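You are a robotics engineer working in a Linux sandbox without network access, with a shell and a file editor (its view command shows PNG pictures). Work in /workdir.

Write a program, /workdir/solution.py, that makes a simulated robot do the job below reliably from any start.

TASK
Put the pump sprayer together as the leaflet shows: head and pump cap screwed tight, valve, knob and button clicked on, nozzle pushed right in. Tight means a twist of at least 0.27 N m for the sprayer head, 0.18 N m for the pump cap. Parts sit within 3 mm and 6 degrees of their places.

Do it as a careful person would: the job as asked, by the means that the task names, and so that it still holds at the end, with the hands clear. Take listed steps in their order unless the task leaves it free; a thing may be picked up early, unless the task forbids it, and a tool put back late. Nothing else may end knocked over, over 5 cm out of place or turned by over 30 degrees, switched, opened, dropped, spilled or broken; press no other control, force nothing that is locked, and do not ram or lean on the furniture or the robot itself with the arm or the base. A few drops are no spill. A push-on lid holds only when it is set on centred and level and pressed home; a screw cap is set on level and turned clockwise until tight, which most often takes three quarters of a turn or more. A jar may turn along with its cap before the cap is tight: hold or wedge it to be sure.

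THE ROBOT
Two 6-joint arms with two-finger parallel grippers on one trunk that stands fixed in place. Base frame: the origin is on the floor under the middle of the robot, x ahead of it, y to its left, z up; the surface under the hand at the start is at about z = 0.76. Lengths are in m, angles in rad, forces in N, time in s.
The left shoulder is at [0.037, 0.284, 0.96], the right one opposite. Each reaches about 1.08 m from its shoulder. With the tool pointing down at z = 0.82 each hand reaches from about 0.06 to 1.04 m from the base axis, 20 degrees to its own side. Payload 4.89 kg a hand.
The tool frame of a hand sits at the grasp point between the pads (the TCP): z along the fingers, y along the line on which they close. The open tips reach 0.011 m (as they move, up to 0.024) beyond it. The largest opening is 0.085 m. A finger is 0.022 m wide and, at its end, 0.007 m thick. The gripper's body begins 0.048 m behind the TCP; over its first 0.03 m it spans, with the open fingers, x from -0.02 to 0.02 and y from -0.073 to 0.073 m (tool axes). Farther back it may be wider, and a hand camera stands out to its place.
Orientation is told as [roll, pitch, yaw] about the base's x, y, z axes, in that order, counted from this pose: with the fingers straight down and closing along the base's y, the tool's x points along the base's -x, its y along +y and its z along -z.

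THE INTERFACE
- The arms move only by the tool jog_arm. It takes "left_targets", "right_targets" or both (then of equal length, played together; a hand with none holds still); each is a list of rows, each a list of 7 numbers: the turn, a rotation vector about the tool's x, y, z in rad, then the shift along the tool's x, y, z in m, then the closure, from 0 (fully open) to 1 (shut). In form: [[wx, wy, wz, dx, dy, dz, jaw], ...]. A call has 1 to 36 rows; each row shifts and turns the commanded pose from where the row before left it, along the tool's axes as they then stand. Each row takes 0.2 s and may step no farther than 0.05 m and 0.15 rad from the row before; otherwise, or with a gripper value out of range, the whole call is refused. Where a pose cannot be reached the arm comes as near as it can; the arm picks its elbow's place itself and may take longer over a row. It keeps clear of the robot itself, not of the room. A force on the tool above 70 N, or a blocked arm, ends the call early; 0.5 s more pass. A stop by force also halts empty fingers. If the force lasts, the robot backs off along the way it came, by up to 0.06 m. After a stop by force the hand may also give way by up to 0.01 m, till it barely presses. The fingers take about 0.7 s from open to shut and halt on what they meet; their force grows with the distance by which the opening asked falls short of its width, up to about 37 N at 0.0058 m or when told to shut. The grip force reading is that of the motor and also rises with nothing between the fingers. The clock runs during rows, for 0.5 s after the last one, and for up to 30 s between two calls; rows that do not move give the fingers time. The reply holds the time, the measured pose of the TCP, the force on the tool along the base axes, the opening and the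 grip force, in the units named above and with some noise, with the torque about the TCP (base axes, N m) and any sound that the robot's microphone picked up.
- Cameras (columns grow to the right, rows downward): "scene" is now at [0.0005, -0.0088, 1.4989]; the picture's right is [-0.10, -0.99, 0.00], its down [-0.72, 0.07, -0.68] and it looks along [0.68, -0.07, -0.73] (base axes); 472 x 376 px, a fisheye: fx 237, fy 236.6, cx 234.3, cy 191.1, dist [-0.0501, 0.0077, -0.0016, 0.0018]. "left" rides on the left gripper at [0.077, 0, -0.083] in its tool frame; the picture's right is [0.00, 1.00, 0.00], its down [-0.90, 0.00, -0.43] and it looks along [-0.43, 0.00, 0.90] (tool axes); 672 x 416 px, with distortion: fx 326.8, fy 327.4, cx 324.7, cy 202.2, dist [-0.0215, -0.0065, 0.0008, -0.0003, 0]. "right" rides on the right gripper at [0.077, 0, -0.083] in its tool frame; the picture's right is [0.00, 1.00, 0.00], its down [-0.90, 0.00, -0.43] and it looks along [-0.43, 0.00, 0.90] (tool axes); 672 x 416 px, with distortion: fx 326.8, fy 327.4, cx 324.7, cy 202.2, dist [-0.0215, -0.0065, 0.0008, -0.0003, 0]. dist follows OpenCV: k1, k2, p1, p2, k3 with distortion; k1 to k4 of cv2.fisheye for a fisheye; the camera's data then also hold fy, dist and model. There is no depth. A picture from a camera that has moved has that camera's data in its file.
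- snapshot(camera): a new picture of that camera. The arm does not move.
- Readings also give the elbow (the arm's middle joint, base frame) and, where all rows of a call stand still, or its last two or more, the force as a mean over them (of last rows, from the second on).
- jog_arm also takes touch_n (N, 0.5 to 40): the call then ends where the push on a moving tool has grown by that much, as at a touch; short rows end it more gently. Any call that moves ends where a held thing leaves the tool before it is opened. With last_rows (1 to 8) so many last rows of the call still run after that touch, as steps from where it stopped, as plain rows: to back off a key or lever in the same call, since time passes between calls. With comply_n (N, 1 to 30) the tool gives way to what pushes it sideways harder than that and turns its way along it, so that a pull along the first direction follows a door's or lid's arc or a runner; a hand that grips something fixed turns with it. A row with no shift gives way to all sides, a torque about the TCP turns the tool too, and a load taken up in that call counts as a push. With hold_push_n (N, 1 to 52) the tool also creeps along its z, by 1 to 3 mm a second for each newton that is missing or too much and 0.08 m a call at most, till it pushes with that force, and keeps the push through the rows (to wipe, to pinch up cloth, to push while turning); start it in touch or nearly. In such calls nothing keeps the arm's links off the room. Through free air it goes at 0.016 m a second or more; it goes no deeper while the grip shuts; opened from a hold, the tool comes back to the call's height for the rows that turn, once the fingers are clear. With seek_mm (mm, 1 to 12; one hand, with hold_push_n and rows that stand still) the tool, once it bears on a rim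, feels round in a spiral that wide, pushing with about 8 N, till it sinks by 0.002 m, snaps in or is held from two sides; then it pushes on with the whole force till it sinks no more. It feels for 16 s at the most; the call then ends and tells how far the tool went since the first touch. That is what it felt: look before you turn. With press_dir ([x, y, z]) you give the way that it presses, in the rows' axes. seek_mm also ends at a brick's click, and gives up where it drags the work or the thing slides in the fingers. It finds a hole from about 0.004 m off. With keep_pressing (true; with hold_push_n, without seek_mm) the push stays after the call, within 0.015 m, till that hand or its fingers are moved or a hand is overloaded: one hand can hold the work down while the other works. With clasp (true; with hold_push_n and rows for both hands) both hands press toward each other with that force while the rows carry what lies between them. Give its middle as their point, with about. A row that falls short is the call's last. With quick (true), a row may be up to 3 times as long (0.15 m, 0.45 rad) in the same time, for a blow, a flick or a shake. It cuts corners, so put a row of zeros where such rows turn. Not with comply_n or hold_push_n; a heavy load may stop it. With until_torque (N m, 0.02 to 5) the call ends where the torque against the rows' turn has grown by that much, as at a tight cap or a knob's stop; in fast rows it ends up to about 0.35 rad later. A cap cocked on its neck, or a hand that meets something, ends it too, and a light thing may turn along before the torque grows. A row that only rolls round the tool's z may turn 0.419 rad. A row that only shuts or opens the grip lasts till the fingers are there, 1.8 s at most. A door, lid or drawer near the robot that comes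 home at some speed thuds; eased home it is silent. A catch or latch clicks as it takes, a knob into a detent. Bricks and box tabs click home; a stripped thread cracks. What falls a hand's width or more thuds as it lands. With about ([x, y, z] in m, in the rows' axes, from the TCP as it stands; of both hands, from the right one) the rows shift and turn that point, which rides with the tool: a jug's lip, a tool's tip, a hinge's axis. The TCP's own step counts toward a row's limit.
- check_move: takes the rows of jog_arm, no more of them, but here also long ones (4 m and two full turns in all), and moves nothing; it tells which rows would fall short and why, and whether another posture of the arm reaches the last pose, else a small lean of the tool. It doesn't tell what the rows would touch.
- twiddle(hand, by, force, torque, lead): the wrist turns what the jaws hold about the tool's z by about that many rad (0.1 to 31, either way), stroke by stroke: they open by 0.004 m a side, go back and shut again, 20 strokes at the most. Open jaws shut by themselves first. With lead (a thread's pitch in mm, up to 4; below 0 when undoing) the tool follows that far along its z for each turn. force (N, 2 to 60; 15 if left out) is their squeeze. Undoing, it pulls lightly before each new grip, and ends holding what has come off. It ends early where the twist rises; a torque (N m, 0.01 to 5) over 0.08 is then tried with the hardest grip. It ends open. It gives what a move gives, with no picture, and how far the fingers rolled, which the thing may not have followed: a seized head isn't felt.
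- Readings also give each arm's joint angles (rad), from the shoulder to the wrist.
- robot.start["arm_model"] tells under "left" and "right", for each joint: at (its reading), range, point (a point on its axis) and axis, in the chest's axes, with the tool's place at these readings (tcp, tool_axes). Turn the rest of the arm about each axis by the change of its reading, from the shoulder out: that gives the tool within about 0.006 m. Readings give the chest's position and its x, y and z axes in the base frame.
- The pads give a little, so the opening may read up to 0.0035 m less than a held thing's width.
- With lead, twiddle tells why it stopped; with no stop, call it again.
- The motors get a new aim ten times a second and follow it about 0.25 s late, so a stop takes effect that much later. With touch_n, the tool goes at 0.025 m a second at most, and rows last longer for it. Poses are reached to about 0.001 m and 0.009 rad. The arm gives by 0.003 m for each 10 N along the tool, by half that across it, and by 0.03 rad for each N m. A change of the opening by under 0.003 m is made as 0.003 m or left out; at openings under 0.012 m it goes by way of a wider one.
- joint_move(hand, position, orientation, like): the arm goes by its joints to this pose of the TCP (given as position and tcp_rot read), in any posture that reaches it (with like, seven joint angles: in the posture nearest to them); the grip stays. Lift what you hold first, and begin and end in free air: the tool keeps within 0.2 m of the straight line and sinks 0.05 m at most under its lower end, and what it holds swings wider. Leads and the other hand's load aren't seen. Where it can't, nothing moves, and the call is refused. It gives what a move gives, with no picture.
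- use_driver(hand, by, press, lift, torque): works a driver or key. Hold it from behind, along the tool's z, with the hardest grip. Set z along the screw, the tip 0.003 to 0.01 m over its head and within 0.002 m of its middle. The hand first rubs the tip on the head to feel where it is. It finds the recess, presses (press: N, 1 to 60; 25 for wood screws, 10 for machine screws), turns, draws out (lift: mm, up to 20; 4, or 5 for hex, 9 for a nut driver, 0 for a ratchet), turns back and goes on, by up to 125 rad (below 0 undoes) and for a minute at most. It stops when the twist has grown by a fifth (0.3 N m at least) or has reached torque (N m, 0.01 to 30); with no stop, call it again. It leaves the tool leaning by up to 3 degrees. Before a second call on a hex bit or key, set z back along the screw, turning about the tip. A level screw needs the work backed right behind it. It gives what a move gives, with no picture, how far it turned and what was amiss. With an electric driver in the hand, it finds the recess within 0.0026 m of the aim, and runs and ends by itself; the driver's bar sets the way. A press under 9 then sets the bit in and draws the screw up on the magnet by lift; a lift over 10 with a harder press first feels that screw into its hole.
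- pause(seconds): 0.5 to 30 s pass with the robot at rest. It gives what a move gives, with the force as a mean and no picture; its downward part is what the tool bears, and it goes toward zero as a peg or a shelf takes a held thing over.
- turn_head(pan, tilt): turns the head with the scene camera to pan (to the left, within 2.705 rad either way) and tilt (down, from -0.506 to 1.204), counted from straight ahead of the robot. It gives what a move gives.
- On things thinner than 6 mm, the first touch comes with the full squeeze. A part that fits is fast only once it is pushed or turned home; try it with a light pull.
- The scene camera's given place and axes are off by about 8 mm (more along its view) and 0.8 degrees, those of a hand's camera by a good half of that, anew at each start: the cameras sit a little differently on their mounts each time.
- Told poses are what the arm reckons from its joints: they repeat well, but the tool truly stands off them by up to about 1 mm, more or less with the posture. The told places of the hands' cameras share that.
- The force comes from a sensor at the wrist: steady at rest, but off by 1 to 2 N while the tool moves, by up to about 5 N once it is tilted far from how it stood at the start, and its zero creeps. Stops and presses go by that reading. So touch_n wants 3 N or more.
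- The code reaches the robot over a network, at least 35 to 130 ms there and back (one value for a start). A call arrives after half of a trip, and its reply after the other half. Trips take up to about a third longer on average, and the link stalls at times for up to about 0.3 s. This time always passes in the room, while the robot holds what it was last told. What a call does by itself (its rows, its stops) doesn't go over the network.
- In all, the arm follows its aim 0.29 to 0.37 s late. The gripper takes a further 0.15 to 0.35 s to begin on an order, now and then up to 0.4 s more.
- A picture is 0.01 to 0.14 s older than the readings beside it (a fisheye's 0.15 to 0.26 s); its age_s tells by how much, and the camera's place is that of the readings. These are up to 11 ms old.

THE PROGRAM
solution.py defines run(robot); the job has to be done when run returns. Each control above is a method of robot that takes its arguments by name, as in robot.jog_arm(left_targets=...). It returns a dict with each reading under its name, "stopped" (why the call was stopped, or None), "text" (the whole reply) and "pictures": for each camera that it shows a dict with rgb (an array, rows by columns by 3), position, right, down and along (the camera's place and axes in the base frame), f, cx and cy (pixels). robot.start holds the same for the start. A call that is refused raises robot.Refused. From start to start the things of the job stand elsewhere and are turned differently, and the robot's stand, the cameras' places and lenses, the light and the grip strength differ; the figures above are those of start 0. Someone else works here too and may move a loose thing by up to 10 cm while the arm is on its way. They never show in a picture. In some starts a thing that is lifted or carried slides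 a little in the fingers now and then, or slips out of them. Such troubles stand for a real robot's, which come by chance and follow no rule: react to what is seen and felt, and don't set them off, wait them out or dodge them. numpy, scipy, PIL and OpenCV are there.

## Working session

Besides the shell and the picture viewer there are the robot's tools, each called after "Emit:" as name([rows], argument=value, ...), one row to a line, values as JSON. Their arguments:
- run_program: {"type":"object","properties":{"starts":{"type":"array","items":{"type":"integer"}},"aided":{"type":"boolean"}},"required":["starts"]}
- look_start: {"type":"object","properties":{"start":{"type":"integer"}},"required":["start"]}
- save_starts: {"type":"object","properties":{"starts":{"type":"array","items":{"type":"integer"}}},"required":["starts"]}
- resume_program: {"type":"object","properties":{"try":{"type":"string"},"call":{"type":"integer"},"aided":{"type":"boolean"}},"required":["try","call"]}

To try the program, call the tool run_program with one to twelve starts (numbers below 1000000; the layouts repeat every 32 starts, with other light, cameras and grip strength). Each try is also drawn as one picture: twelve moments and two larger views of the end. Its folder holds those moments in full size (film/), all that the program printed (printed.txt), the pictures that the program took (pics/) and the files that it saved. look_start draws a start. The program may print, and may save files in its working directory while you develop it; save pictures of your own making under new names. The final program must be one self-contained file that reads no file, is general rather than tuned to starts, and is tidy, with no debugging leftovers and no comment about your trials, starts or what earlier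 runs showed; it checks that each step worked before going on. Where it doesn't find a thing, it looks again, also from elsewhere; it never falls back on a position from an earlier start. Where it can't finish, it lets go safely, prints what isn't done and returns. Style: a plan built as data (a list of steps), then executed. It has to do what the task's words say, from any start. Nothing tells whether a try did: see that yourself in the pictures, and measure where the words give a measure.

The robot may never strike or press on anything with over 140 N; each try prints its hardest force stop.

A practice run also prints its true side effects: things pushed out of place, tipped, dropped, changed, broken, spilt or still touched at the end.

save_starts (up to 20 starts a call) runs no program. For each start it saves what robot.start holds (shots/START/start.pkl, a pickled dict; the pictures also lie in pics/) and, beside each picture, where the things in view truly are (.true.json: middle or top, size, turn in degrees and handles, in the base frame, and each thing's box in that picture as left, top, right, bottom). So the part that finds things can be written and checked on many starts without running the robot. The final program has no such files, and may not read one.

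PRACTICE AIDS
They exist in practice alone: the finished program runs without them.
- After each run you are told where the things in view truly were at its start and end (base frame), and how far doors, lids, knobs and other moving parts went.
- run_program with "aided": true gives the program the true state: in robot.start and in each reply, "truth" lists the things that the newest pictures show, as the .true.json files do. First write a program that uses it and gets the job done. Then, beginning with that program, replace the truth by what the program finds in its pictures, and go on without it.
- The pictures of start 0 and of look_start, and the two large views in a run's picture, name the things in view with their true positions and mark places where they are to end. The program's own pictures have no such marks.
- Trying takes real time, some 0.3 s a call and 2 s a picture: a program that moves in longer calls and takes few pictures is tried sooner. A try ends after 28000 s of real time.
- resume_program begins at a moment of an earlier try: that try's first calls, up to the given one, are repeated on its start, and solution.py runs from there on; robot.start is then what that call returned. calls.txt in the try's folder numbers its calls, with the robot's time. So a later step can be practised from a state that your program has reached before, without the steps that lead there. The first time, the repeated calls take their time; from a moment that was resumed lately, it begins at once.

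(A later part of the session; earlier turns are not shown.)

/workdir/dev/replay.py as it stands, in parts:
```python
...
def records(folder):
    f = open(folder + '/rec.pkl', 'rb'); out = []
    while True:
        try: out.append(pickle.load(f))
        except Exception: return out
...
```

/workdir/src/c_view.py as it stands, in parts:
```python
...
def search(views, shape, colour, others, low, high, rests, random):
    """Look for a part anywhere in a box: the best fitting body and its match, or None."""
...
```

```bash
cd /workdir; cat src/i_job.py; cat dev/hook.py dev/build.py dev/replay.py dev/lg.sh dev/calls.py dev/ed.py
```

```text
from h_hand import *


# ---------------------------------------------------------------- the steps

ATTEMPTS = 6
HOME = 2 * MM       # a part that stands no higher above its seat is home
GRIP_PUSH = 27      # the push in N that a part bears before it slides between the pads


class Job(Handler):
    """Fastens the parts, and recovers from what goes wrong."""

    def steady(self, hand):
        """Hold the sprayer by the end of its handle, if this hand can get there."""
        robot, opening = self.robot, 0.042
        grip = self.bodies['head'].pose @ place(y=-75, z=8)
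        tools = np.array([grip @ frame(level(QUARTER, -lean) @ turn(Z * spin)) @ frame(origin=-Z * tip_of(0.022))
                          for lean in (0, 0.3, 0.6) for spin in (0, math.pi)])
        space = self.space(hand, opening)
        for tool in tools[space.room(tools) > 2 * MM]:
            before = tool @ place(z=-60)
            if space.room(robot.arms[hand].between(before, tool)).min() > 2 * MM and space.route(robot.aims[hand], before):
                robot.order_gap(hand, opening)
                self.travel(hand, before)
                self.steadying = hand
                if self.move(hand, [tool], touch_n=6):
                    raise Trouble('the fingers met something on the way to the handle')
                robot.open_to(hand, 0)
                note(' steady', hand, robot.gap(hand), robot.force(hand))  #DEV
                return

    def stop_steadying(self):
        hand, self.steadying = self.steadying, None
        if hand:
            self.robot.open_to(hand, 0.042)
            self.back_out(hand)

    def let_go_on_seat(self, part):
        """Release a part that has been set on; it sinks as far as it goes by its weight."""
        body = self.bodies[part.name]
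        height = min(self.offset_of(part)[0], part.catch)
        self.release(part)
        seat = self.seat_of(part)
        body.pose = seat @ frame(aligned(inverse(seat) @ body.pose, Z)[:3, :3], Z * max(height, 0))
        self.stop_steadying()

    def push_until_click(self, hand, way, forces):
        """Push harder and harder, and tell whether a click was heard."""
        start = self.robot.tool(hand)[:3, 3]
        for force in forces:
            if self.clicked() or (self.robot.tool(hand)[:3, 3] - start) @ way > 0.01:
                break
            self.robot.push(hand, way, force)
            note(' push %.0f' % force, (self.robot.tool(hand)[:3, 3] - start) * 1e3, self.robot.force(hand), self.robot.sounds)  #DEV
        return self.clicked()

    def clicked(self):
        return any('snap' in sound or 'click' in sound for sound in self.robot.sounds)

    def press(self, part, force):
        """Press on a part's top with the tips of the shut fingers."""
        robot, pose = self.robot, self.bodies[part.name].pose
        seat, top = self.seat_of(part), part.shape.hull[:, 2].max()
        way, spot, height = -seat[:3, 2], apply(pose, Z * top), self.offset_of(part)[0]
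        tools = np.array([frame(seat[:3, :3], spot) @ around @ frame(level(0, lean) @ turn(Z * spin), 2 * MM * Z)
                          @ frame(origin=-Z * tip_of(0))
                          for lean in (0, 0.3, 0.5) for around in ALL_ROUND for spin in (0, math.pi)[:1 + bool(lean)]])
        hand = self.nearer_hand(part.name)
        for hand in hand, OTHER[hand]:
            space = self.space(hand, 0, (part.name,), alone=True)
            room = np.minimum(space.room(tools), space.room(frame(origin=way * (height + 4 * MM)) @ tools))
            angles = robot.arms[hand].posture(tools)[0]
            costs = 6 * (1 - tools[:, :3, 2] @ way) + 0.05 * np.sum(angles[:, 1:] ** 2, 1) + 2 * MM / np.maximum(room, 1e-6)
            if room[costs.argmin()] > 0.5 * MM:
                break
        else:
            raise Trouble(f'there is no room to press the {part.name}')
        tool = tools[costs.argmin()]
        robot.order_gap(hand, 0)
        self.travel(hand, shifted(tool, -0.03 * way))
        if way[2] > -0.7:
            self.steady(OTHER[hand])
        self.move(hand, [shifted(tool, -3 * MM * way), shifted(tool, (height + 3 * MM) * way)], touch_n=5)
        if way[2] < -0.7 or self.steadying:
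            self.push_until_click(hand, way, np.linspace(0, force, 6)[2:])
        self.move(hand, [shifted(tool, -0.03 * way)])
        self.stop_steadying()

    def push_home(self, part, force, clicks=False):
        """Push a part home: in the grip as far as that holds, then with the finger tips."""
        hand = self.bodies[part.name].hand
        if hand:
            way = -self.seat_of(part)[:3, 2]
            if clicks:
                self.push_until_click(hand, way, np.linspace(12, GRIP_PUSH, 4))
            elif self.steadying:
                self.robot.push(hand, way, force)
            self.let_go_on_seat(part)
        if self.inspect(part) > HOME or clicks and not self.clicked():
            self.press(part, force)
            if self.inspect(part) > HOME:
                raise Trouble(f'the {part.name} is not home')

    def grip_from_above(self, part, hand):
        """Grip a part on the sprayer's axis, with as much turn left in the wrist as can be. Returns the torque's zero."""
        robot, zone = self.robot, part.zones[0]
        axis, pose = self.seat_of(part), self.bodies[part.name].pose
        centred = aligned(shifted(pose, (axis - pose)[:3, 3] * (1, 1, 0)), Z)
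        turns = spun((QUARTER, -QUARTER)) if part.start_yaw is not None else ALL_ROUND
        tools = centred @ turns @ frame(DOWN, Z * ((zone.low + 3) * MM + tip_of(zone.width * MM)))
        lefts = [robot.wrist_left(hand, tool) for tool in tools]
        tool = tools[int(np.argmax([left if left < 2 * WRIST_RANGE else -1 for left in lefts]))]
        robot.order_gap(hand, zone.width * MM + 0.018)
        self.park(OTHER[hand])
        self.travel(hand, shifted(tool, 0.045 * Z))
        if self.move(hand, [tool], touch_n=6):
            raise Trouble(f'the fingers met something on the way to the {part.name}')
        zero = self.mean_twist(hand)
        robot.open_to(hand, 0)
        if abs(robot.gap(hand) - zone.width * MM) > 3.5 * MM:
            robot.open_to(hand, zone.width * MM + 0.018)
            raise Trouble(f'the fingers did not close on the {part.name}')
        self.bodies[part.name].pose = centred
        return zero

    def mean_twist(self, hand):
        twists = [self.robot.twist(hand)]
        self.robot.follow(hand, [self.robot.aims[hand]])
        return np.mean(twists + [self.robot.twist(hand)])

    def turn_part(self, part, hand, angle, pitch, **options):
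        """Turn the gripped part clockwise. Returns how far it went, and why it was stopped."""
        robot, body, rows = self.robot, self.bodies[part.name], min(36, math.ceil(angle / 0.09))
        before, sink = robot.tool(hand), pitch / (2 * math.pi)
        steps = np.linspace(0, angle, rows + 1)[1:]
        stopped = robot.follow(hand, [robot.aims[hand] @ frame(turn(Z * a), Z * a * sink * (not options)) for a in steps], **options)
        turned = difference(before, robot.tool(hand))[2]
        body.pose = body.pose @ frame(turn(-Z * turned), -Z * turned * sink)
        return turned, stopped

    def screw_tight(self, part, pitch, turns, torque, least):
        """Screw a part down in long strokes, then in small steps until the twist reaches the torque."""
        robot, hand = self.robot, self.bodies[part.name].hand or 'right'
        if self.bodies[part.name].hand:
            self.let_go_on_seat(part)
        fresh = self.inspect(part) > 0.7 * part.catch
        run_down, twists = 2 * math.pi * turns - 0.9 if fresh else 0, [0.0]
        tight = lambda: twists[-1] >= torque or len(twists) > 6 and min(twists[-6:]) > 1.2 * least
        for _ in range(10):
            zero = self.grip_from_above(part, hand)
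            for _ in range(80):
                left = robot.wrist_left(hand, robot.tool(hand))
                if tight() or left < 0.1:
                    break
                if run_down > 0.1:
                    turned, stopped = self.turn_part(part, hand, min(run_down, left, 2.9), pitch, hold_push_n=5, until_torque=0.17)
                    run_down = 0 if stopped else run_down - turned
                    note(' wind %.0f' % math.degrees(turned), 'z %.1f' % (robot.tool(hand)[2, 3] * 1e3), '%.2f' % (robot.twist(hand) - zero), robot.force(hand), stopped)  #DEV
                else:
                    self.turn_part(part, hand, 0.1 if twists[-1] < 0.11 else 0.035, pitch)
                    twists.append(self.mean_twist(hand) - zero)
            note(' twists', np.round(twists[1:], 2).tolist(), robot.force(hand), robot.sounds)  #DEV
            robot.open_to(hand, part.zones[0].width * MM + 0.018)
            self.move(hand, [shifted(robot.aims[hand], 0.045 * Z)])
            if tight():
                break
        if self.inspect(part) > HOME or not tight():
            raise Trouble(f'the {part.name} is not screwed tight')

    def recover(self, part):
        """After a trouble: keep the part if it is still well held, else free the hands and find it again."""
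        self.whim += 0.25
        for name, body in list(self.bodies.items()):
            if body.hand:
                self.robot.open_to(body.hand, 0)
                if self.robot.gap(body.hand) < 3 * MM:
                    body.hand, body.pose = None, self.pose_of(name)
                    continue
                self.draw_back(PARTS[name])
                self.stop_steadying()
                if (name == part.name and self.whim < 0.6 and self.is_well_held(part)
                        and self.plan_placing(part, self.seatings(part))):
                    return
                self.lay_down(PARTS[name])
        self.clear_hands()
        self.find(part)

    def clear_hands(self):
        self.stop_steadying()
        for hand in HANDS:
            if self.is_free(hand):
                self.back_out(hand)

    def carry_out(self, step):
        part, self.whim = PARTS[step.part], 0.0
        for attempt in range(ATTEMPTS):
            try:
                if attempt or part.name not in self.bodies:
                    self.recover(part)
                if not self.is_on(part):
                    if not self.bodies[part.name].hand:
                        self.fetch(part)
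                    seat, short = self.bring(part)
                    if step.steadied:
                        self.steady(OTHER[self.bodies[part.name].hand])
                    self.robot.sounds.clear()
                    self.set_on(part, seat, short)
                step.fasten(self, part, **step.settings)
                self.mounted.add(part.name)
                return
            except Trouble as trouble:
                print(f'{step.text}: {trouble}')
                note('TROUBLE', part.name, trouble, '|', self.robot.reading['stopped'], self.robot.sounds)  #DEV
        raise Trouble(f'gave up after {ATTEMPTS} attempts')

    def finish(self):
        """Lay down what is still held, and take both hands away."""
        for name, body in list(self.bodies.items()):
            if body.hand:
                self.draw_back(PARTS[name])
                self.lay_down(PARTS[name])
        self.clear_hands()
        for hand in HANDS:
            self.park(hand)


@dataclass
class Step:
    """One picture of the leaflet: a part is fetched, set on its seat and fastened."""
    text: str
    part: str
    fasten: object
    settings: dict
    steadied: bool = False  # whether the other hand holds the sprayer meanwhile


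PLAN = [
    Step('click the valve on', 'valve', Job.push_home, dict(force=52, clicks=True)),
    Step('screw the head tight', 'head', Job.screw_tight, dict(pitch=4 * MM, turns=1.95, torque=0.40, least=0.27)),
    Step('put the barrel in', 'barrel', Job.push_home, dict(force=15)),
    Step('put the rod in', 'rod', Job.push_home, dict(force=15)),
    Step('screw the pump cap tight', 'cap', Job.screw_tight, dict(pitch=3 * MM, turns=2, torque=0.30, least=0.18)),
    Step('click the knob on', 'knob', Job.push_home, dict(force=52, clicks=True)),
    Step('click the button on', 'button', Job.push_home, dict(force=52, clicks=True)),
    Step('push the nozzle right in', 'nozzle', Job.push_home, dict(force=10), steadied=True),
]


def run(robot):
    job, left = Job(Robot(robot)), list(PLAN)
    try:
        job.take_stock(job.survey())
        for step in PLAN:
            note('=====', step.text, job)  #DEV
            job.carry_out(step)
            left.remove(step)
    except Trouble as trouble:
        print(f'Stopped: {trouble}')
    try:
        job.finish()
    except Trouble as trouble:
        print(f'The hands are not clear: {trouble}')
    print('Not done: ' + '; '.join(step.text for step in left) if left else 'The sprayer is put together.')
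# ---- dev hook: log file, record, call limit
import pickle, time, traceback
np.set_printoptions(precision=1, suppress=True, linewidth=250)
class Rec:
    def __init__(s, link, most=1800):
        s._l = link; s.start = link.start; s.Refused = link.Refused; s.n = 0; s.most = most; s.f = open('rec.pkl', 'wb'); s.truth = {}; s.clock = 0
        s.t0 = time.time(); s.dump('start', {}, link.start)
    def dump(s, name, k, r):
        r = dict(r); r['pictures'] = {c: dict(p, rgb=cv2.imencode('.png', np.asarray(p['rgb']))[1]) for c, p in r.get('pictures', {}).items() if name != 'jog_arm'}
        pickle.dump((name, k, r), s.f); s.f.flush()
    def __getattr__(s, name):
        if name.startswith('_'): raise AttributeError(name)
        def call(**k):
            if s.n > s.most or time.time() - s.t0 > 2400: raise SystemError('too many calls')
            r = getattr(s._l, name)(**k); s.n += 1; s.dump(name, k, r); s.clock = r.get('clock', s.clock)
            for t in r.get('truth', []): s.truth[t['name']] = t
            return r
        return call
LINK = LOG = None
def note(*words):
    if words[0] == '=====':
        job = words[2]; words = words[:2]; link = job.robot.link; job.robot.link = None
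        if isinstance(link, Rec): open(f'ck_{link.n}.txt', 'w').write(words[1])
        job.robot.link = link
    print('%4d %4.0f' % (LINK.n, LINK.clock), *words, file=LOG, flush=True)
plain_run = run
def run(robot):
    global LINK, LOG
    LINK, LOG = Rec(robot), open('log.txt', 'w')
    try:
        plain_run(LINK)
    except Exception:
        note(traceback.format_exc()); print(traceback.format_exc()[-400:])
    note('END real %.0f s cpu %.0f' % (time.time() - LINK.t0, time.process_time()))
    for t in LINK.truth.values(): note('TRUTH', t['name'], t.get('centre'), t.get('yaw'), t.get('tilt'))
"""build.py final|dev : write /workdir/solution.py"""
import glob,re,sys
dev=sys.argv[1]=='dev'
out=['"""Puts the pump sprayer together, step by step as its leaflet shows.\n\nThe parts are found by fitting their shapes to the edges in the hand cameras\' pictures. Each step of PLAN\nfetches a part, lines it up with its seat, fastens it and checks it; after a trouble it is looked for again.\n"""\n']
for f in sorted(glob.glob('/workdir/src/[a-z]_*.py')):
    s=open(f).read()
    s=re.sub(r'^from [a-z]_\w+ import \*\n','',s)
    if not dev: s=''.join(l for l in s.splitlines(True) if not l.rstrip().endswith('#DEV'))
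    out.append(s)
s=re.sub(r'\n{4,}','\n\n\n',''.join(out))
if dev: s+='\n\n'+open('/workdir/dev/hook.py').read()
open(sys.argv[2] if len(sys.argv)>2 else '/workdir/solution.py','w').write(s)
"""Replay a recorded try offline: job, link = replay(folder, upto) ; the code comes from the try's own copy or solution.py"""
import sys, pickle, cv2, numpy as np, importlib.util, glob, os
np.set_printoptions(precision=1, suppress=True, linewidth=220)
class Stop(BaseException): pass
def records(folder):
    f = open(folder + '/rec.pkl', 'rb'); out = []
    while True:
        try: out.append(pickle.load(f))
        except Exception: return out
def decode(r):
    r = dict(r); r['pictures'] = {c: dict(p, rgb=cv2.imdecode(p['rgb'], 1)) for c, p in r['pictures'].items()}; return r
class Link:
    class Refused(Exception): pass
    def __init__(s, folder, upto):
        s.rec = records(folder); s.start = decode(s.rec[0][2]); s.n = 0; s.upto = upto; s.clock = 0
    def __getattr__(s, name):
        def call(**k):
            if s.n >= s.upto or s.n + 1 >= len(s.rec): raise Stop
            n, kk, r = s.rec[s.n + 1]
            if n != name or set(k) != set(kk): print('DIVERGED at', s.n, name, n, list(k), list(kk)); raise Stop
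            s.n += 1; s.clock = r.get('clock', s.clock); return decode(r)
        return call
def module(path):
    spec = importlib.util.spec_from_file_location('sol', path); m = importlib.util.module_from_spec(spec); sys.modules['sol'] = m; spec.loader.exec_module(m); return m
def replay(folder, upto, path=None, quiet=True):
    own = glob.glob(folder + '/*.py')
    m = module(path or (own[0] if own else '/workdir/solution.py')); link = Link(folder, upto); jobs = []
    def note(*w):
        if w[0] == '=====': jobs.append(w[2]); w = w[:2]
        if not quiet: print(link.n, *w)
    m.note = note
    try: m.plain_run(link)
    except Stop: pass
    return m, jobs[0] if jobs else None, link
def overlay(m, view, bodies, others=(), scale=2, crop=None):
    im = cv2.resize(view.rgb[..., ::-1].astype(np.uint8), None, fx=scale, fy=scale, interpolation=cv2.INTER_CUBIC); allpx = []
    for k, b in enumerate(bodies):
        px = m.outline(view, b, view.hiders([o for o in (*bodies, *others) if o is not b]))[1]
        if k == 0: allpx = px
        for p in px:
            q = np.round((p + .5) * scale - .5).astype(int); im[q[1], q[0]] = (255, 0, 255) if b.colour in ('blue', 'black', None, 'grey') else (255, 255, 0)
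    if crop:
        c = ((allpx.min(0) + allpx.max(0)) / 2 if len(allpx) else np.zeros(2)) * scale; h = np.array(crop) // 2
        c = np.clip(c, h, np.array(im.shape[1::-1]) - h).astype(int); im = im[c[1] - h[1]:c[1] + h[1], c[0] - h[0]:c[0] + h[0]]
    return im
def sheet(ims, cols, out):
    h = max(i.shape[0] for i in ims); w = max(i.shape[1] for i in ims); M = np.zeros(((len(ims) + cols - 1) // cols * h, cols * w, 3), np.uint8)
    for k, i in enumerate(ims): M[k // cols * h:k // cols * h + i.shape[0], k % cols * w:k % cols * w + i.shape[1]] = i
    cv2.imwrite(out, M)
def replay_fits(folder, upto, path=None):
    """Replay, keeping each refit: list of (call, name, views, bodies after it)."""
    import copy
    own = glob.glob(folder + '/*.py'); m = module(path or own[0]); link = Link(folder, upto); fits = []; jobs = []
    plain = m.Finder.refit
    def refit(self, views, name, trials, *a, **k):
        before = {n: copy.copy(b) for n, b in self.bodies.items()}
        r = plain(self, views, name, trials, *a, **k)
        fits.append(dict(call=link.n, name=name, views=[copy.copy(v) for v in views], before=before, bodies={n: copy.copy(b) for n, b in self.bodies.items()}, share=r.share, args=(trials, a, k))); return r
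    m.Finder.refit = refit
    m.note = lambda *w: jobs.append(w[2]) if w[0] == '=====' else None
    try: m.plain_run(link)
    except Stop: pass
    return m, jobs[0] if jobs else None, fits
def show(m, f, scale=2, crop=(640, 500), also=()):
    b = f['bodies']; main = [b[n] for n in (f['name'], *also)]
    return [overlay(m, v, main, [x for x in b.values() if all(x is not y for y in main)], scale, crop) for v in f['views']]
#!/bin/bash
# lg.sh folder [from [to]] : the log without the fits
awk -v a=${2:-0} -v b=${3:-99999} '$1+0>=a && $1+0<=b' runs/$1/log.txt | grep -v -e " refit " -e TRUTH -e '^ \[' | sed -e 's/stopped in row \([0-9]*\) (\w* hand): /R\1 /' -e 's/the force on the tool changed.*/touch/' -e 's/  */ /g' | cut -c1-${W:-200}
import sys; sys.path.insert(0,'/workdir/dev')
from replay import *
rec = records(sys.argv[1]); a, b = int(sys.argv[2]), int(sys.argv[3])
for i in range(a, min(b + 1, len(rec))):
    n, k, r = rec[i]
    if n == 'snapshot': print(i, 'snapshot', k['camera']); continue
    h = 'left' if 'left_targets' in k else 'right'
    rows = np.array(k.get(h + '_targets', [[0] * 7]))
    print(i, '%.0f' % r['clock'], h[0], len(rows), {x: (np.round(v, 2).tolist()) for x, v in k.items() if 'targets' not in x}, 'p', np.array(r[h + '_position']) * 1e3, 'r', np.degrees(r[h + '_tcp_rot']), 'F', np.array(r[h + '_ft_force']), 'T', r[h + '_ft_torque'], 'gap %.1f' % (r[h + '_finger_gap'] * 1e3), (r['stopped'] or '')[:90], [l for l in r['text'].split('\n') if 'heard' in l or 'first touch' in l] or '')
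def edit(path,*pairs):
    s=open(path).read()
    for a,b in pairs:
        assert s.count(a)==1,(path,a,s.count(a))
        s=s.replace(a,b)
    open(path,'w').write(s)
```

```bash
cd /workdir; cat src/c_view.py
```

```text
from b_models import *


# ---------------------------------------------------------------- pictures

FAR = 9.0
STUBBY = 0.05  # the outline of a part shorter than this tells little of how it is turned


@dataclass
class Body:
    """A thing and where it is: in the base frame, or in the tool frame of the hand that holds it."""
    shape: Shape
    pose: np.ndarray
    colour: str = None
    hand: str = None

    def seen(self, view):
        """Its pose in the base frame when the picture was taken."""
        return view.tools[self.hand] @ self.pose if self.hand else self.pose


@dataclass
class Camera:
    """What has been learnt of a hand's camera: how it sits on its mount, and how it shows the board's colour."""
    mount: np.ndarray = field(default_factory=lambda: np.zeros(6))
    board_tint: np.ndarray = None


class View:
    """A picture of a hand's camera, with the robot's state at that time."""

    def __init__(self, picture, hand, camera, tools, robot_solids):
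        self.hand, self.camera, self.tools = hand, camera, tools
        self.robot_solids = [s for s in robot_solids if np.linalg.norm(s.pose[:3, 3] - picture['position']) > 0.02]
        self.rgb = picture['rgb'].astype(np.float32)
        self.focal = np.array([picture['f'], picture['fy']])
        self.middle = np.array([picture['cx'], picture['cy']])
        self.dist = np.asarray(picture['dist'], float)
        axes = np.column_stack([picture[k] for k in ('right', 'down', 'along')])
        self.told = frame(Rotation.from_matrix(axes).as_matrix(), picture['position'])
        self.offset = np.zeros(3)
        self.maps = {}

    @property
    def pose(self):
        return shifted(self.told @ nudged(np.eye(4), self.camera.mount), self.offset)

    def pixels(self, points):
        """Where points, given in the camera's axes, lie in the picture."""
        k1, k2, p1, p2, k3 = self.dist
        x, y = np.clip(points[:, :2] / np.maximum(points[:, 2:], 1e-4), -1.6, 1.6).T
        r = x * x + y * y
        radial = 1 + r * (k1 + r * (k2 + r * k3))
        bent = np.c_[x * radial + 2 * p1 * x * y + p2 * (r + 2 * x * x),
                     y * radial + p1 * (r + 2 * y * y) + 2 * p2 * x * y]
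        return bent * self.focal + self.middle

    def project(self, points):
        points = np.asarray(points)
        return self.pixels(apply(inverse(self.pose), points.reshape(-1, 3))).reshape(*points.shape[:-1], 2)

    def covers(self, pixels, margin=0):
        return np.all((pixels > margin) & (pixels < np.array(self.rgb.shape[1::-1]) - 1 - margin), axis=-1)

    def hiders(self, bodies):
        """All that may stand between the camera and a thing."""
        return Shape(self.robot_solids + [solid for body in bodies for solid in body.shape.at(body.seen(self))])

    def sees(self, points, hiders, short=2 * MM):
        eye = self.pose[:3, 3]
        free = hiders.cast(eye, unit(points - eye)) > np.linalg.norm(points - eye, axis=1) - short
        return free & self.covers(self.project(points), 3)

    def depths(self, bodies, step):
        """How far the known things are, at every step-th pixel."""
        grid = np.stack(np.meshgrid(*(np.arange(0.0, n, step) for n in self.rgb.shape[1::-1])), -1)
        lens = np.c_[np.diag(self.focal), self.middle]
        flat = cv2.undistortPoints(grid.reshape(-1, 1, 2), np.vstack([lens, Z]), self.dist)[:, 0]
        rays = unit(np.c_[flat, np.ones(len(flat))]) @ self.pose[:3, :3].T
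        reach = np.minimum(self.hiders(bodies).cast(self.pose[:3, 3], rays, -1.5 * MM), FAR)
        return reach.reshape(grid.shape[:2]).astype(np.float32)

    def tint(self):
        """For each pixel: the logarithms of red over green, of blue over green, and of the brightness."""
        if 'tint' not in self.maps:
            r, g, b = np.moveaxis(np.log(cv2.GaussianBlur(self.rgb, (0, 0), 0.8) + 6), 2, 0)
            self.maps['tint'] = np.dstack([r - g, b - g, (r + g + b) / 3])
        return self.maps['tint']

    def likeness(self, colour):
        """For each pixel, from 0 to 1, how much it looks like that colour."""
        if colour not in self.maps:
            margins = COLOURS[colour](*np.moveaxis(self.tint() - self.camera.board_tint, 2, 0))
            self.maps[colour] = np.clip(0.5 + np.min(margins, axis=0), 0, 1).astype(np.float32)
        return self.maps[colour]


# Each colour's bounds on the tint, counted from the board's: all are positive where it shows.
COLOURS = {
    'red': lambda red, blue, light: [3 * (red - 0.75), 3 * (blue + 0.8)],
    'yellow': lambda red, blue, light: [3 * (-0.68 - blue), 4 * (0.85 - red)],
    'blue': lambda red, blue, light: [5 * (blue - 0.26), 5 * (0.08 - red)],
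    'grey': lambda red, blue, light: [12 * (red - 0.07), 8 * (0.36 - red), 14 * (blue + 0.02), 8 * (0.27 - blue),
                                      3 * (light + 0.75)],
    'black': lambda red, blue, light: [np.maximum(np.minimum(12 * (red - 0.06), 14 * (blue + 0.02)), 3 * (-1.2 - light)),
                                       5 * (0.42 - red), 5 * (0.32 - blue), 1.5 * (0.15 - light)],
}


def sample(image, pixels):
    flat = pixels.reshape(len(pixels), -1, 2).astype(np.float32)
    values = cv2.remap(image, flat[..., 0], flat[..., 1], cv2.INTER_LINEAR, borderMode=cv2.BORDER_REPLICATE)
    return values.reshape(pixels.shape[:-1] + image.shape[2:])


# ---------------------------------------------------------------- fitting shapes to the edges in pictures

def outline(view, body, hiders):
    """The visible points of a body's outline: in its own frame, in the picture, and their outward normals there."""
    shape, pose, camera = body.shape, body.seen(view), view.pose
    to_camera, eye = inverse(camera) @ pose, apply(inverse(pose), camera[:3, 3])
    spacing = 4 * MM if shape.bound.max() > 0.04 and np.linalg.norm(eye) > 0.25 else 1.5 * MM
    index, spots, tangents = (np.concatenate(a) for a in zip(shape.creases(spacing), shape.limbs(eye, spacing)))
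    points = shape.surface(index, spots)
    depth = np.linalg.norm(points - eye, axis=1)
    rays = (points - eye) / depth[:, None]
    across = np.cross(rays, shape.outer(index, tangents))
    keep = view.covers(view.pixels(apply(to_camera, points)), 5) & (np.linalg.norm(across, axis=1) > 0.25)
    keep[keep] = shape.cast(eye, rays[keep], 0.12 * MM) > depth[keep] - 0.2 * MM
    index, points, depth, rays, across = (a[keep] for a in (index, points, depth, rays, unit(across) / view.focal[0]))
    plus, minus = (shape.cast(eye, unit(rays + s * across)) > depth + 12 * MM for s in (0.6, -0.6))
    across[minus] *= -1
    inner = shape.marked[index]
    keep = (plus != minus) | inner
    for s in (-3, 0, 3):
        beside = unit(rays[keep] + s * across[keep]) @ pose[:3, :3].T
        keep[keep] = hiders.cast(camera[:3, 3], beside, 0.3 * MM) > depth[keep] - MM
    points, rays, across = points[keep], rays[keep], across[keep] * depth[keep, None]
    pixels = view.pixels(apply(to_camera, points))
    along = unit(view.pixels(apply(to_camera, points + np.cross(rays, across))) - pixels)
    normals = np.c_[-along[:, 1], along[:, 0]]
    normals *= np.sign(np.sum(normals * (view.pixels(apply(to_camera, points + across)) - pixels), 1))[:, None]
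    return points, pixels, normals, inner[keep]


def find_edges(view, colour, pixels, normals, inner, reach):
    """How far along its normal each point's edge lies in the picture, and how sure that is (0 to 1)."""
    steps = np.arange(-reach - 3, reach + 3.01, 0.5)
    line = pixels[:, None] + steps[:, None] * normals[:, None]
    along = np.c_[-normals[:, 1], normals[:, 0]][:, None]
    profile = sum(sample(view.rgb, line + s * along) for s in (-1, 0, 1)) / 3
    slope = np.linalg.norm(profile[:, 7:-3] - profile[:, 3:-7], axis=2)
    sure = np.clip((slope - 4) / 25, 0, 1)
    if colour:
        like = sample(view.likeness(colour), line)
        sure *= np.where(inner[:, None], 0.7, np.clip(0.25 + 1.5 * (like[:, :-10] - like[:, 10:]), 0.02, 1))
    steps, rows = steps[5:-5], np.arange(len(pixels))
    worth, expected = sure * slope ** 0.3, np.zeros(len(pixels))
    if reach > 4:
        shifts = np.array(list(itertools.product(np.arange(-reach, reach + 1), repeat=2)))
        shifts = shifts[np.linalg.norm(shifts, axis=1) <= reach]
        votes = worth[rows, np.round((shifts @ normals.T - steps[0]) * 2).astype(int)].sum(1)
        expected = normals @ shifts[np.argmax(votes * (1 - 0.1 * np.linalg.norm(shifts, axis=1) / reach))]
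    peaks = (slope[:, 1:-1] >= slope[:, :-2]) & (slope[:, 1:-1] > slope[:, 2:])
    worth = peaks * worth[:, 1:-1] * np.exp(-0.5 * ((steps[1:-1] - expected[:, None]) / (1 + 0.3 * reach)) ** 2)
    best = worth.argmax(1) + 1
    before, top, after = (slope[rows, best + k] for k in (-1, 0, 1))
    offsets = steps[best] + 0.25 * (before - after) / np.minimum(before - 2 * top + after, -1e-6)
    return np.clip(offsets, -reach - 1, reach + 1), sure[rows, best] * (worth.max(1) > 0)


@dataclass
class Match:
    """How well a body fits the pictures: the number of outline points in view, and the share that lie on edges."""
    count: int = 0
    hits: float = 0.0

    @property
    def share(self):
        return self.hits / (self.count + 5)


def fit(views, free, others, reaches, slack=0.1 * MM, calibrate=False, focus=None):
    """Move the free bodies until their outlines lie on the pictures' edges, and tell how well each does.

    `free` lists each body with the doubt about its pose.
    Each picture may stand off its told place by about `slack`; with `calibrate` the cameras' mounts are fitted too.
    Edges count the less, the farther they are from the point `focus`.
    """
    bodies = [body for body, _ in free]
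    cameras = list({view.hand: view.camera for view in views}.items()) if calibrate else []
    first_view, first_mount = 6 * len(free), 6 * len(free) + 3 * len(views)
    prior = np.linalg.inv(block_diag(*[d for _, d in free], slack ** 2 * np.eye(3 * len(views)),
                                     *[doubt(0.008, 5 * MM)] * len(cameras)))
    starts = [body.pose for body in bodies]
    for view in views:
        view.offset = np.zeros(3)
    for reach in reaches:
        edges = []
        for (v, view), (b, body) in itertools.product(enumerate(views), enumerate(bodies)):
            riding = body.hand == view.hand
            kept, view.offset = view.offset, view.offset * (not riding)
            hiders = view.hiders([other for other in (*bodies, *others) if other is not body])
            points, pixels, normals, inner = outline(view, body, hiders)
            camera, view.offset = view.pose, kept
            if len(points) < 6:
                continue
            offset, sure = find_edges(view, body.colour, pixels, normals, inner, reach)
            local = apply(inverse(camera) @ body.seen(view), points)
            pull = np.column_stack([np.sum((view.pixels(local + 1e-5 * axis) - pixels) * normals, 1) * 1e5
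                                    for axis in (X, Y, Z)])
            outer = pull @ camera[:3, :3].T
            own = outer @ view.tools[body.hand][:3, :3] if body.hand else outer
            slope = np.zeros((len(points), len(prior)))
            slope[:, 6 * b:6 * b + 6] = np.c_[np.cross(points @ body.pose[:3, :3].T, own), own]
            slope[:, first_view + 3 * v:first_view + 3 * v + 3] = -outer * (not riding)
            for c, (hand, _) in enumerate(cameras):
                if hand == view.hand:
                    slope[:, first_mount + 6 * c:first_mount + 6 * c + 6] = -np.c_[np.cross(local, pull), pull]
            edges.append((slope, offset, sure, apply(body.seen(view), points), np.full(len(sure), b)))
        if not edges:
            return [Match() for _ in bodies]
        slope, offset, sure, spot, owner = (np.concatenate(column) for column in zip(*edges))
        care = 1 if focus is None else 1 / (1 + np.sum((spot - focus) ** 2, 1) / 0.035 ** 2)
        state = np.concatenate([difference(body.pose, start) for body, start in zip(bodies, starts)]
                               + [view.offset for view in views] + [camera.mount for _, camera in cameras])
        step = np.zeros(len(prior))
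        for scale in np.geomspace(1.5 * reach, max(0.9, 0.3 * reach), 6):
            weight = care * sure / (1 + ((offset - slope @ step) / scale) ** 2) ** 2
            step = np.linalg.solve((slope.T * weight) @ slope + prior, (slope.T * weight) @ offset - prior @ state)
        for b, body in enumerate(bodies):
            body.pose = nudged(body.pose, step[6 * b:6 * b + 6])
        for v, view in enumerate(views):
            view.offset = view.offset + step[first_view + 3 * v:first_view + 3 * v + 3]
        for c, (_, camera) in enumerate(cameras):
            camera.mount = camera.mount + step[first_mount + 6 * c:first_mount + 6 * c + 6]
    hits = np.minimum(1, 2.5 * sure) * np.exp(-0.5 * ((offset - slope @ step) / 0.9) ** 2)
    return [Match(int(np.sum(owner == b)), float(hits[owner == b].sum())) for b in range(len(bodies))]


# ---------------------------------------------------------------- searching for a part

def colour_cloud(views, colour, others, low, high, cell):
    """For each cell of a box in space, how much the pictures that see it agree that it has the colour."""
    axes = [np.arange(a, b, cell) for a, b in zip(low, high)]
    grid = np.stack(np.meshgrid(*axes, indexing='ij'), -1).reshape(len(axes[0]), -1, 3)
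    total, count = np.zeros((2, *grid.shape[:2]), np.float32)
    for view in views:
        pixels = view.project(grid)
        depth, like = sample(view.depths(others, 4), pixels / 4), sample(view.likeness(colour), pixels)
        seen = view.covers(pixels) & (depth > np.linalg.norm(grid - view.pose[:3, 3], axis=2))
        trust = seen * np.where((depth < FAR - 1) & (like > 0.3), 0.15, 1)  # the colour may be of a known thing behind
        total += trust * like
        count += trust
    agreed = total / np.maximum(count, 1)
    return (agreed ** 2 * count / (count + 0.15 * len(views))).reshape([len(axis) for axis in axes])


def guesses(cloud, low, cell, shape, rests, random):
    """Poses in which a shape fills the cloud and has none of it round it, the best first.

    `rests` are the heights on which its lowest point may lie.
    """
    skin = scattered(shape.skin(cell), 200)
    near = (skin[:, None] + random.normal(0, 1.5 * cell, (len(skin), 60, 3))).reshape(-1, 3)
    gap = shape.distance(near)
    inside = scattered(near[gap < -0.4 * cell], 100)
    probes = np.vstack([inside, scattered(near[(gap > cell) & (gap < 2 * cell)], 100)])
    weights = np.repeat([1, -0.7], 100) / 100

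    def worth(turns, origins):
        flat = 0
        for k, size in enumerate(cloud.shape):
            along = (turns[:, k] @ probes.T + origins[:, k, None] - low[k]) / cell + 0.5
            flat = flat * size + np.clip(along.astype(np.int32), 0, size - 1)
        return cloud.ravel()[flat] @ weights

    chance = np.maximum(cloud - cv2.blur(cloud, (11, 11)).reshape(cloud.shape), 1e-4).ravel() ** 3
    cells = np.column_stack(np.unravel_index(random.choice(len(chance), 40000, p=chance / chance.sum()), cloud.shape))
    turns = Rotation.random(len(cells), rng=random).as_matrix()
    lowest = (turns[:, 2] @ skin.T).min(1)
    origins = low + cells * cell - np.einsum('nij,nj->ni', turns, random.choice(inside, len(cells)))
    origins[:, 2] = random.choice(rests, len(cells)) - lowest
    scores, middle, size = worth(turns, origins), skin.mean(0), np.linalg.norm(skin - skin.mean(0), axis=1).max()
    keep = np.argsort(-scores)[:400]
    turns, origins, scores = turns[keep], origins[keep], scores[keep]
    for stride in np.geomspace(2.5 * cell, 0.3 * cell, 90):
        tried = Rotation.from_rotvec(random.normal(0, stride / size, (len(keep), 3))).as_matrix() @ turns
        moved = origins + (turns - tried) @ middle + random.normal(0, stride / 2, origins.shape)
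        new = np.where((tried[:, 2] @ skin.T).min(1) + moved[:, 2] > min(rests) - cell, worth(tried, moved), -1)
        better = new > scores
        turns[better], origins[better], scores[better] = tried[better], moved[better], new[better]
    best = np.argsort(-scores)
    return [frame(turns[i], origins[i]) for i in best if scores[i] > max(0.12, 0.6 * scores[best[0]])]


def apart(shape, a, b):
    """How far two poses of a shape are from each other: the most by which the ends of its solids differ."""
    ends = np.vstack([shape.centre + s * shape.axes[:, :, 2] * shape.size[:, 2:] for s in (-1, 1)])
    return np.linalg.norm(apply(a, ends) - apply(b, ends), axis=1).max()


def search(views, shape, colour, others, low, high, rests, random):
    """Look for a part anywhere in a box: the best fitting body and its match, or None."""
    cell = np.clip(shape.length / 10, 2.5 * MM, 4 * MM)
    low, high = np.r_[low, min(rests) - cell], np.r_[high, max(rests) + min(shape.length, 0.1) + 3 * cell]
    tried = []
    for pose in guesses(colour_cloud(views, colour, others, low, high, cell), low, cell, shape, rests, random):
        for turned in variants(shape, pose):
            if len(tried) < 10 and all(apart(shape, turned, other) > 0.12 * shape.length for other in tried):
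                tried.append(turned)
    return best_fit(views, shape, colour, others, tried)


def variants(shape, pose):
    """The pose and others about the same middle that look alike: end for end or, for a stubby part, at rest."""
    axis = pose[:3, 2]
    goals = [axis, -axis]
    if shape.length < STUBBY:
        goals = [Z, -Z, axis] + [turn(Z * k * math.pi / 3) @ unit(axis * (1, 1, 0) + 1e-6 * X) for k in range(6)]
    return [aligned(pose, goal, shape.middle) for goal in goals]


def best_fit(views, shape, colour, others, tried):
    """The best fitting body from these first poses, with its match; a part is rather upright than upside down."""
    found = [(Body(shape, pose, colour), None) for pose in tried]
    for reaches, keep in (((6, 4, 3), 3), ((8, 4, 4, 3, 2, 2), 1)):
        found = [(body, fit(views, [(body, doubt(0.5, 0.02))], others, reaches, 0.01 * MM)[0]) for body, _ in found]
        found = sorted(found, key=lambda pair: -pair[1].share - 0.015 * pair[0].pose[2, 2])[:keep]
    return found[0] if found else (None, Match())
```

```bash
cd /workdir; cat > dev/texts.py <<'E'
import sys, re; sys.path.insert(0,'/workdir/dev')
from replay import *
for f in sys.argv[1:]:
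    for i,(n,k,r) in enumerate(records(f)):
        s = r.get('stopped') or ''
        t = r.get('text','')
        if re.search('leant|blocked|hardest|fell short|fall short|as near', s + t) or (s and not re.search('force on the tool changed|torque against', s)):
            print(f[5:], i, re.sub(r'\s+',' ', s)[:260])
E
python dev/texts.py runs/02[3-6]_*; python dev/calls.py runs/026_start34 80 96; cat /tmp/head.txt | tail -30; dev/lg.sh 026_start34 60 130
```

```text
026_start34 88 stopped in row 3 (right hand): the force on the tool changed by as much as was asked; the commanded pose now lies on the row's line, as far along as the tool got
026_start34 89 stopped in row 5 (right hand): the arm was blocked (forearm on something outside); the commanded pose is now the measured one
026_start34 90 
026_start34 91 
026_start34 92 
026_start34 93 
026_start34 94 
026_start34 95 
026_start34 97 
026_start34 98 
026_start34 100 
026_start34 101 
026_start34 102 stopped in row 7 (right hand): the force on the tool changed by as much as was asked; the commanded pose now lies on the row's line, as far along as the tool got
026_start34 103 
026_start34 104 
026_start34 105 
026_start34 107 
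026_start34 109 
026_start34 111 
026_start34 113 
026_start34 115 
026_start34 116 
026_start34 117 
026_start34 119 
026_start34 121 
026_start34 123 
026_start34 125 
026_start34 126 
026_start34 128 
026_start34 130 
026_start34 132 
026_start34 134 
026_start34 135 stopped in row 3 (right hand): the force on the tool changed by as much as was asked; the commanded pose now lies on the row's line, as far along as the tool got
026_start34 136 
026_start34 137 
026_start34 138 
026_start34 140 
026_start34 141 
026_start34 143 
026_start34 144 
026_start34 145 
026_start34 146 
026_start34 147 
026_start34 148 
026_start34 149 
026_start34 150 
026_start34 151 
026_start34 152 
026_start34 153 
026_start34 154 
026_start34 155 
026_start34 156 
026_start34 157 
026_start34 158 
026_start34 159 
026_start34 160 
026_start34 161 
026_start34 162 
026_start34 163 
026_start34 164 
026_start34 165 
026_start34 166 
026_start34 167 
026_start34 168 
026_start34 169 
026_start34 170 
026_start34 171 
026_start34 172 
026_start34 173 
026_start34 174 
026_start34 175 
026_start34 176 
026_start34 177 
026_start34 178 
026_start34 179 
026_start34 180 
026_start34 181 
026_start34 182 
026_start34 183 
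026_start34 184 
026_start34 185 
026_start34 186 
026_start34 187 
026_start34 188 
026_start34 189 
026_start34 190 
026_start34 191 
026_start34 192 
026_start34 193 
026_start34 194 
026_start34 195 
026_start34 196 
026_start34 197 
026_start34 198 
026_start34 199 
026_start34 200 
026_start34 201 
026_start34 202 
026_start34 203 
026_start34 204 
026_start34 205 
026_start34 206 
026_start34 207 
026_start34 208 
026_start34 210 
026_start34 212 
026_start34 213 
026_start34 215 
026_start34 217 
026_start34 219 
026_start34 220 
026_start34 221 
026_start34 223 
026_start34 225 
026_start34 227 
026_start34 229 
026_start34 231 
026_start34 232 
026_start34 233 
026_start34 234 
026_start34 235 
026_start34 237 
026_start34 239 
026_start34 240 
026_start34 242 
026_start34 244 
026_start34 246 
026_start34 247 
026_start34 248 
026_start34 250 
026_start34 252 
026_start34 254 
026_start34 256 
026_start34 258 
026_start34 259 
026_start34 260 stopped in row 9 (left hand): the force on the tool changed by as much as was asked; the commanded pose now lies on the row's line, as far along as the tool got
026_start34 261 
026_start34 262 
026_start34 263 
026_start34 264 
026_start34 266 
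026_start34 268 
026_start34 270 
026_start34 272 
026_start34 274 
026_start34 275 
026_start34 276 
026_start34 278 
026_start34 280 
026_start34 282 
026_start34 284 
026_start34 286 
026_start34 287 stopped in row 8 (right hand): the force on the tool changed by as much as was asked; the commanded pose now lies on the row's line, as far along as the tool got
026_start34 288 
026_start34 289 
026_start34 290 
026_start34 292 
026_start34 293 
026_start34 295 
026_start34 296 
026_start34 297 
026_start34 298 
026_start34 299 
026_start34 300 
026_start34 301 
026_start34 302 
026_start34 303 
026_start34 304 
026_start34 305 
026_start34 306 
026_start34 307 
026_start34 308 
026_start34 309 
026_start34 310 
026_start34 311 
026_start34 312 
026_start34 313 
026_start34 314 
026_start34 315 
026_start34 316 
026_start34 317 
026_start34 318 
026_start34 319 
026_start34 320 
026_start34 321 
026_start34 322 
026_start34 323 
026_start34 324 
026_start34 325 
026_start34 326 
026_start34 327 
026_start34 328 
026_start34 329 
026_start34 330 
026_start34 331 
026_start34 332 
026_start34 333 
026_start34 334 
026_start34 335 
026_start34 336 
026_start34 337 
026_start34 338 
026_start34 339 
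026_start34 340 
026_start34 341 
026_start34 342 
026_start34 344 
026_start34 346 
026_start34 348 
026_start34 350 
026_start34 352 
026_start34 353 
026_start34 354 
026_start34 356 
026_start34 358 
026_start34 360 
026_start34 362 
026_start34 364 
026_start34 365 stopped in row 4 (right hand): the force on the tool changed by as much as was asked; the commanded pose now lies on the row's line, as far along as the tool got
026_start34 366 
026_start34 367 
026_start34 368 
026_start34 369 
026_start34 370 
026_start34 371 
026_start34 372 
026_start34 373 
026_start34 375 
026_start34 377 
026_start34 378 stopped in row 7 (right hand): the force on the tool changed by as much as was asked; the commanded pose now lies on the row's line, as far along as the tool got
026_start34 379 
026_start34 380 
026_start34 381 
026_start34 382 
026_start34 383 
026_start34 385 
026_start34 387 
026_start34 388 
026_start34 390 
026_start34 392 
026_start34 393 
026_start34 395 
026_start34 396 
026_start34 397 
026_start34 399 stopped in row 14 (right hand): the held thing left the tool; the commanded pose is now the measured one
026_start34 400 
026_start34 401 
026_start34 402 
026_start34 403 
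026_start34 405 
026_start34 407 
026_start34 408 
026_start34 410 
026_start34 412 
026_start34 413 
026_start34 415 
026_start34 417 
026_start34 419 
026_start34 421 
026_start34 423 
026_start34 424 
026_start34 426 
026_start34 428 
026_start34 430 
026_start34 432 
026_start34 434 
026_start34 436 
026_start34 438 
026_start34 440 
026_start34 441 
026_start34 442 
026_start34 444 
026_start34 446 
026_start34 447 
026_start34 448 
026_start34 449 
026_start34 450 
026_start34 451 
026_start34 453 
026_start34 455 
026_start34 457 
026_start34 459 
026_start34 461 
026_start34 462 
026_start34 464 
026_start34 466 
026_start34 468 
026_start34 470 
026_start34 472 
026_start34 474 
026_start34 476 
026_start34 478 
026_start34 479 
026_start34 480 
026_start34 482 
026_start34 483 
026_start34 484 
026_start34 485 
026_start34 486 
026_start34 487 
026_start34 488 
026_start34 490 
026_start34 492 
026_start34 494 
026_start34 496 
026_start34 498 
026_start34 499 
026_start34 501 
026_start34 503 
026_start34 505 
026_start34 507 
026_start34 509 
026_start34 511 
026_start34 513 
026_start34 515 
026_start34 516 
026_start34 517 
026_start34 519 
026_start34 520 
026_start34 521 
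026_start34 522 
026_start34 523 
026_start34 524 
026_start34 525 
026_start34 527 
026_start34 529 
026_start34 531 
026_start34 533 
026_start34 535 
026_start34 536 
026_start34 538 
026_start34 540 
026_start34 542 
026_start34 544 
026_start34 546 
026_start34 548 
026_start34 550 
026_start34 552 
026_start34 553 
026_start34 554 
026_start34 556 
026_start34 558 
026_start34 560 
026_start34 562 
026_start34 564 
026_start34 565 
026_start34 566 
026_start34 567 
026_start34 568 
026_start34 569 
026_start34 570 
026_start34 571 
026_start34 572 
026_start34 573 
026_start34 575 
026_start34 577 
026_start34 578 stopped in row 7 (right hand): the force on the tool changed by as much as was asked; the commanded pose now lies on the row's line, as far along as the tool got
026_start34 579 
026_start34 580 
026_start34 581 
026_start34 583 
026_start34 585 
026_start34 586 
026_start34 588 
026_start34 590 
026_start34 592 
026_start34 593 
026_start34 594 
026_start34 596 
026_start34 598 
026_start34 600 
026_start34 602 
026_start34 604 
026_start34 605 
026_start34 606 
026_start34 607 
026_start34 608 stopped in row 2 (left hand): the force on the tool changed by as much as was asked; the commanded pose now lies on the row's line, as far along as the tool got
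026_start34 609 
026_start34 610 
026_start34 611 
026_start34 612 
026_start34 613 
026_start34 614 
026_start34 615 
026_start34 616 
026_start34 618 
026_start34 620 
026_start34 621 
026_start36 229 stopped in row 3 (left hand): the held thing left the tool; the commanded pose is now the measured one
026_start36 293 stopped in row 13 (left hand): the held thing left the tool; the commanded pose is now the measured one
026_start38 725 stopped in row 6 (right hand): it sank and bears again, or is held from two sides; the commanded pose is now the measured one
80 snapshot right
81 207 r 4 {'touch_n': 5} p [ 670.5 -100.3  911.8] r [ 170.5  -89.  -170.7] F [-0.4 -0.6 -0.3] T [0.03, -0.26, 0.1] gap 15.9  
82 snapshot right
83 212 l 18 {} p [ 675.2 -100.2  980.6] r [ -0.2 -28.2   0.3] F [-0.1  0.5 -1. ] T [-0.05, -0.07, -0.04] gap 85.3  
84 snapshot left
85 218 l 25 {} p [698.4 -90.3 980.6] r [   0.   -29.  -134.8] F [-0.4  0.6  0.6] T [0.01, -0.03, 0.04] gap 85.3  
86 snapshot left
87 220 r 4 {'touch_n': 5} p [ 670.5 -100.1  904.4] r [ 46.7 -89.7 -46.9] F [-0.9  0.4 -1.1] T [0.02, -0.36, -0.06] gap 15.9  
88 221 r 3 {'touch_n': 5} p [ 669.8 -100.1  901.1] r [ 84.6 -89.7 -84.7] F [ 0.   0.4 -1.8] T [0.03, -0.32, -0.06] gap 15.9 stopped in row 3 (right hand): the force on the tool changed by as much as was asked; the  
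89 224 r 6 {'hold_push_n': 12.0, 'press_dir': [1.0, -0.01, -0.0]} p [658.7 -99.9 905. ] r [ 149.6  -89.1 -149.8] F [-0.3  0.1 -2.6] T [0.03, -0.37, -0.03] gap 15.9 stopped in row 5 (right hand): the arm was blocked (forearm on something outside); the com 
90 225 r 6 {'hold_push_n': 17.0, 'press_dir': [1.0, -0.01, -0.02]} p [658.4 -99.9 897.3] r [ 164.4  -87.8 -164.6] F [ 0.2 -0.3 17.8] T [-0.02, -0.82, 0.01] gap 15.9  
91 227 r 6 {'hold_push_n': 22.0, 'press_dir': [1.0, -0.01, -0.04]} p [658.8 -99.8 897.1] r [ 166.1  -87.6 -166.2] F [-0.3 -0.4 21.6] T [-0.04, -0.79, 0.03] gap 15.9  
92 229 r 6 {'hold_push_n': 27.0, 'press_dir': [1.0, -0.01, -0.04]} p [658.6 -99.8 896.9] r [ 167.   -87.3 -167.2] F [ 0.  -0.2 26.7] T [-0.06, -0.89, -0.02] gap 15.9  
93 231 r 3 {} p [658.3 -99.7 895.9] r [ 170.2  -87.3 -170.4] F [-1.  -0.1 -1. ] T [0.04, -0.36, 0.01] gap 34.5  
94 233 r 6 {} p [603.  -99.5 885.2] r [ 152.9  -88.9 -153.1] F [-0.6  0.7 -1. ] T [0.06, -0.36, -0.11] gap 34.5  
95 235 l 4 {} p [695.7 -88.9 975.1] r [  -0.3  -29.  -119.6] F [-0.3  1.8  0.5] T [-0.16, -0.01, 0.08] gap 85.3  
96 snapshot left
10 cases
old 0.6856043188831568
new 0.7086606893137404
0.4 0.728 {'rc': 29.3, 'hc': 15.8, 'rb': 26.8, 'hb': 39.2, 'rn': 16.9, 'hn': 50.5, 'ri': 12.3, 'rs': 8.7, 'ls': 55.7, 'zs': 28.9, 'si': 5, 'w': 10.4, 'y1': 78.8, 'z0': 20.3, 'z1': 37, 'c': 1.2, 'w2': 9, 'y2': 80, 'y0': 62.4, 'zl': -41.6, 'c2': 1.2, 'rp': 2.8, 'hp': 45, 'yp': 55.1}
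0.25 0.737 {'rc': 29.3, 'hc': 15.8, 'rb': 26.8, 'hb': 39.2, 'rn': 16.9, 'hn': 50.5, 'ri': 12.3, 'rs': 8.7, 'ls': 55.7, 'zs': 28.65, 'si': 5, 'w': 10.4, 'y1': 78.8, 'z0': 20.3, 'z1': 37, 'c': 1.2, 'w2': 9.25, 'y2': 79.75, 'y0': 62.4, 'zl': -41.35, 'c2': 1.2, 'rp': 2.8, 'hp': 45, 'yp': 55.1}
0.15 0.741 {'rc': 29.3, 'hc': 15.8, 'rb': 26.8, 'hb': 39.2, 'rn': 16.9, 'hn': 50.5, 'ri': 12.3, 'rs': 8.85, 'ls': 55.7, 'zs': 28.65, 'si': 5, 'w': 10.4, 'y1': 78.8, 'z0': 20.15, 'z1': 37, 'c': 1.2, 'w2': 9.4, 'y2': 79.75, 'y0': 62.4, 'zl': -41.35, 'c2': 1.2, 'rp': 2.8, 'hp': 45, 'yp': 55.1}
 66 175 search valve 0.82/518 [[ 1. -0. -0. ]
 70 188 lies valve [ 640.6 -241.3 776.3] tilt 90.0
 70 188 grasp valve right w 16+18 slant 90 cost 1.79 short 3 1
 74 197 gripped valve gap 15.9 [ 0.1 -0.1 0.1] [-0.4 0.1 -0.2] [ 1.3 -0.2 1. ] None
 76 200 in hand valve [-0.8 5.9 -1.7 0.1 0.1 -0.5]
 76 200 TROUBLE valve the valve cannot be put on as it is held | None []
 78 201 in hand valve [-0.3 3.5 -2.9 -0. 0. -0.1]
 80 205 in hand valve [ 0.9 5.9 0.3 0. -0.2 -0.5]
 86 218 measure valve [ -0.2 -23.6 1.4 -0.7 0.1 0.9] [ 0.4 2.8 -6.3 -0.5 0.2 -0.1]
 88 221 set on valve [7.2 0.2 0.2] goal 6.5 [ 0. 0.4 -1.8] R3 touch
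 89 224 push 12 [-11.1 0.2 3.9] [-0.3 0.1 -2.6] []
 90 225 push 17 [-11.4 0.2 -3.8] [ 0.2 -0.3 17.8] []
 91 227 push 22 [-11. 0.3 -4. ] [-0.3 -0.4 21.6] []
 92 229 push 27 [-11.2 0.3 -4.2] [ 0. -0.2 26.7] []
 99 243 inspect valve [3.2 0.8 1.8]
 103 256 push 21 [-0.3 0.3 -2.5] [-6. -2.3 21.3] ['snap']
 108 265 inspect valve [1.1 0.5 0.4]
 108 265 ===== screw the head tight
 112 272 lies head [ 733.9 -399.5 798.3] tilt 89.9
 112 272 grasp head right w 17+18 slant 30 cost 3.89 short 8 1
 116 286 gripped head gap 18.0 [-0.1 0. 0.1] [ 0.4 0.3 -0.6] [-0.6 -1.8 0.5] None
 118 288 in hand head [ 8.3 4.8 9.6 -0.2 1.2 -0.3]
 120 296 in hand head [ -0.9 18.6 -13.8 -1.3 0.5 -0.1]
 127 324 measure head [-15.7 77.6 7.3 2.5 -0.5 5.9] [ 0. 0.9 11.4 -0.1 -0.3 -0.3]
```

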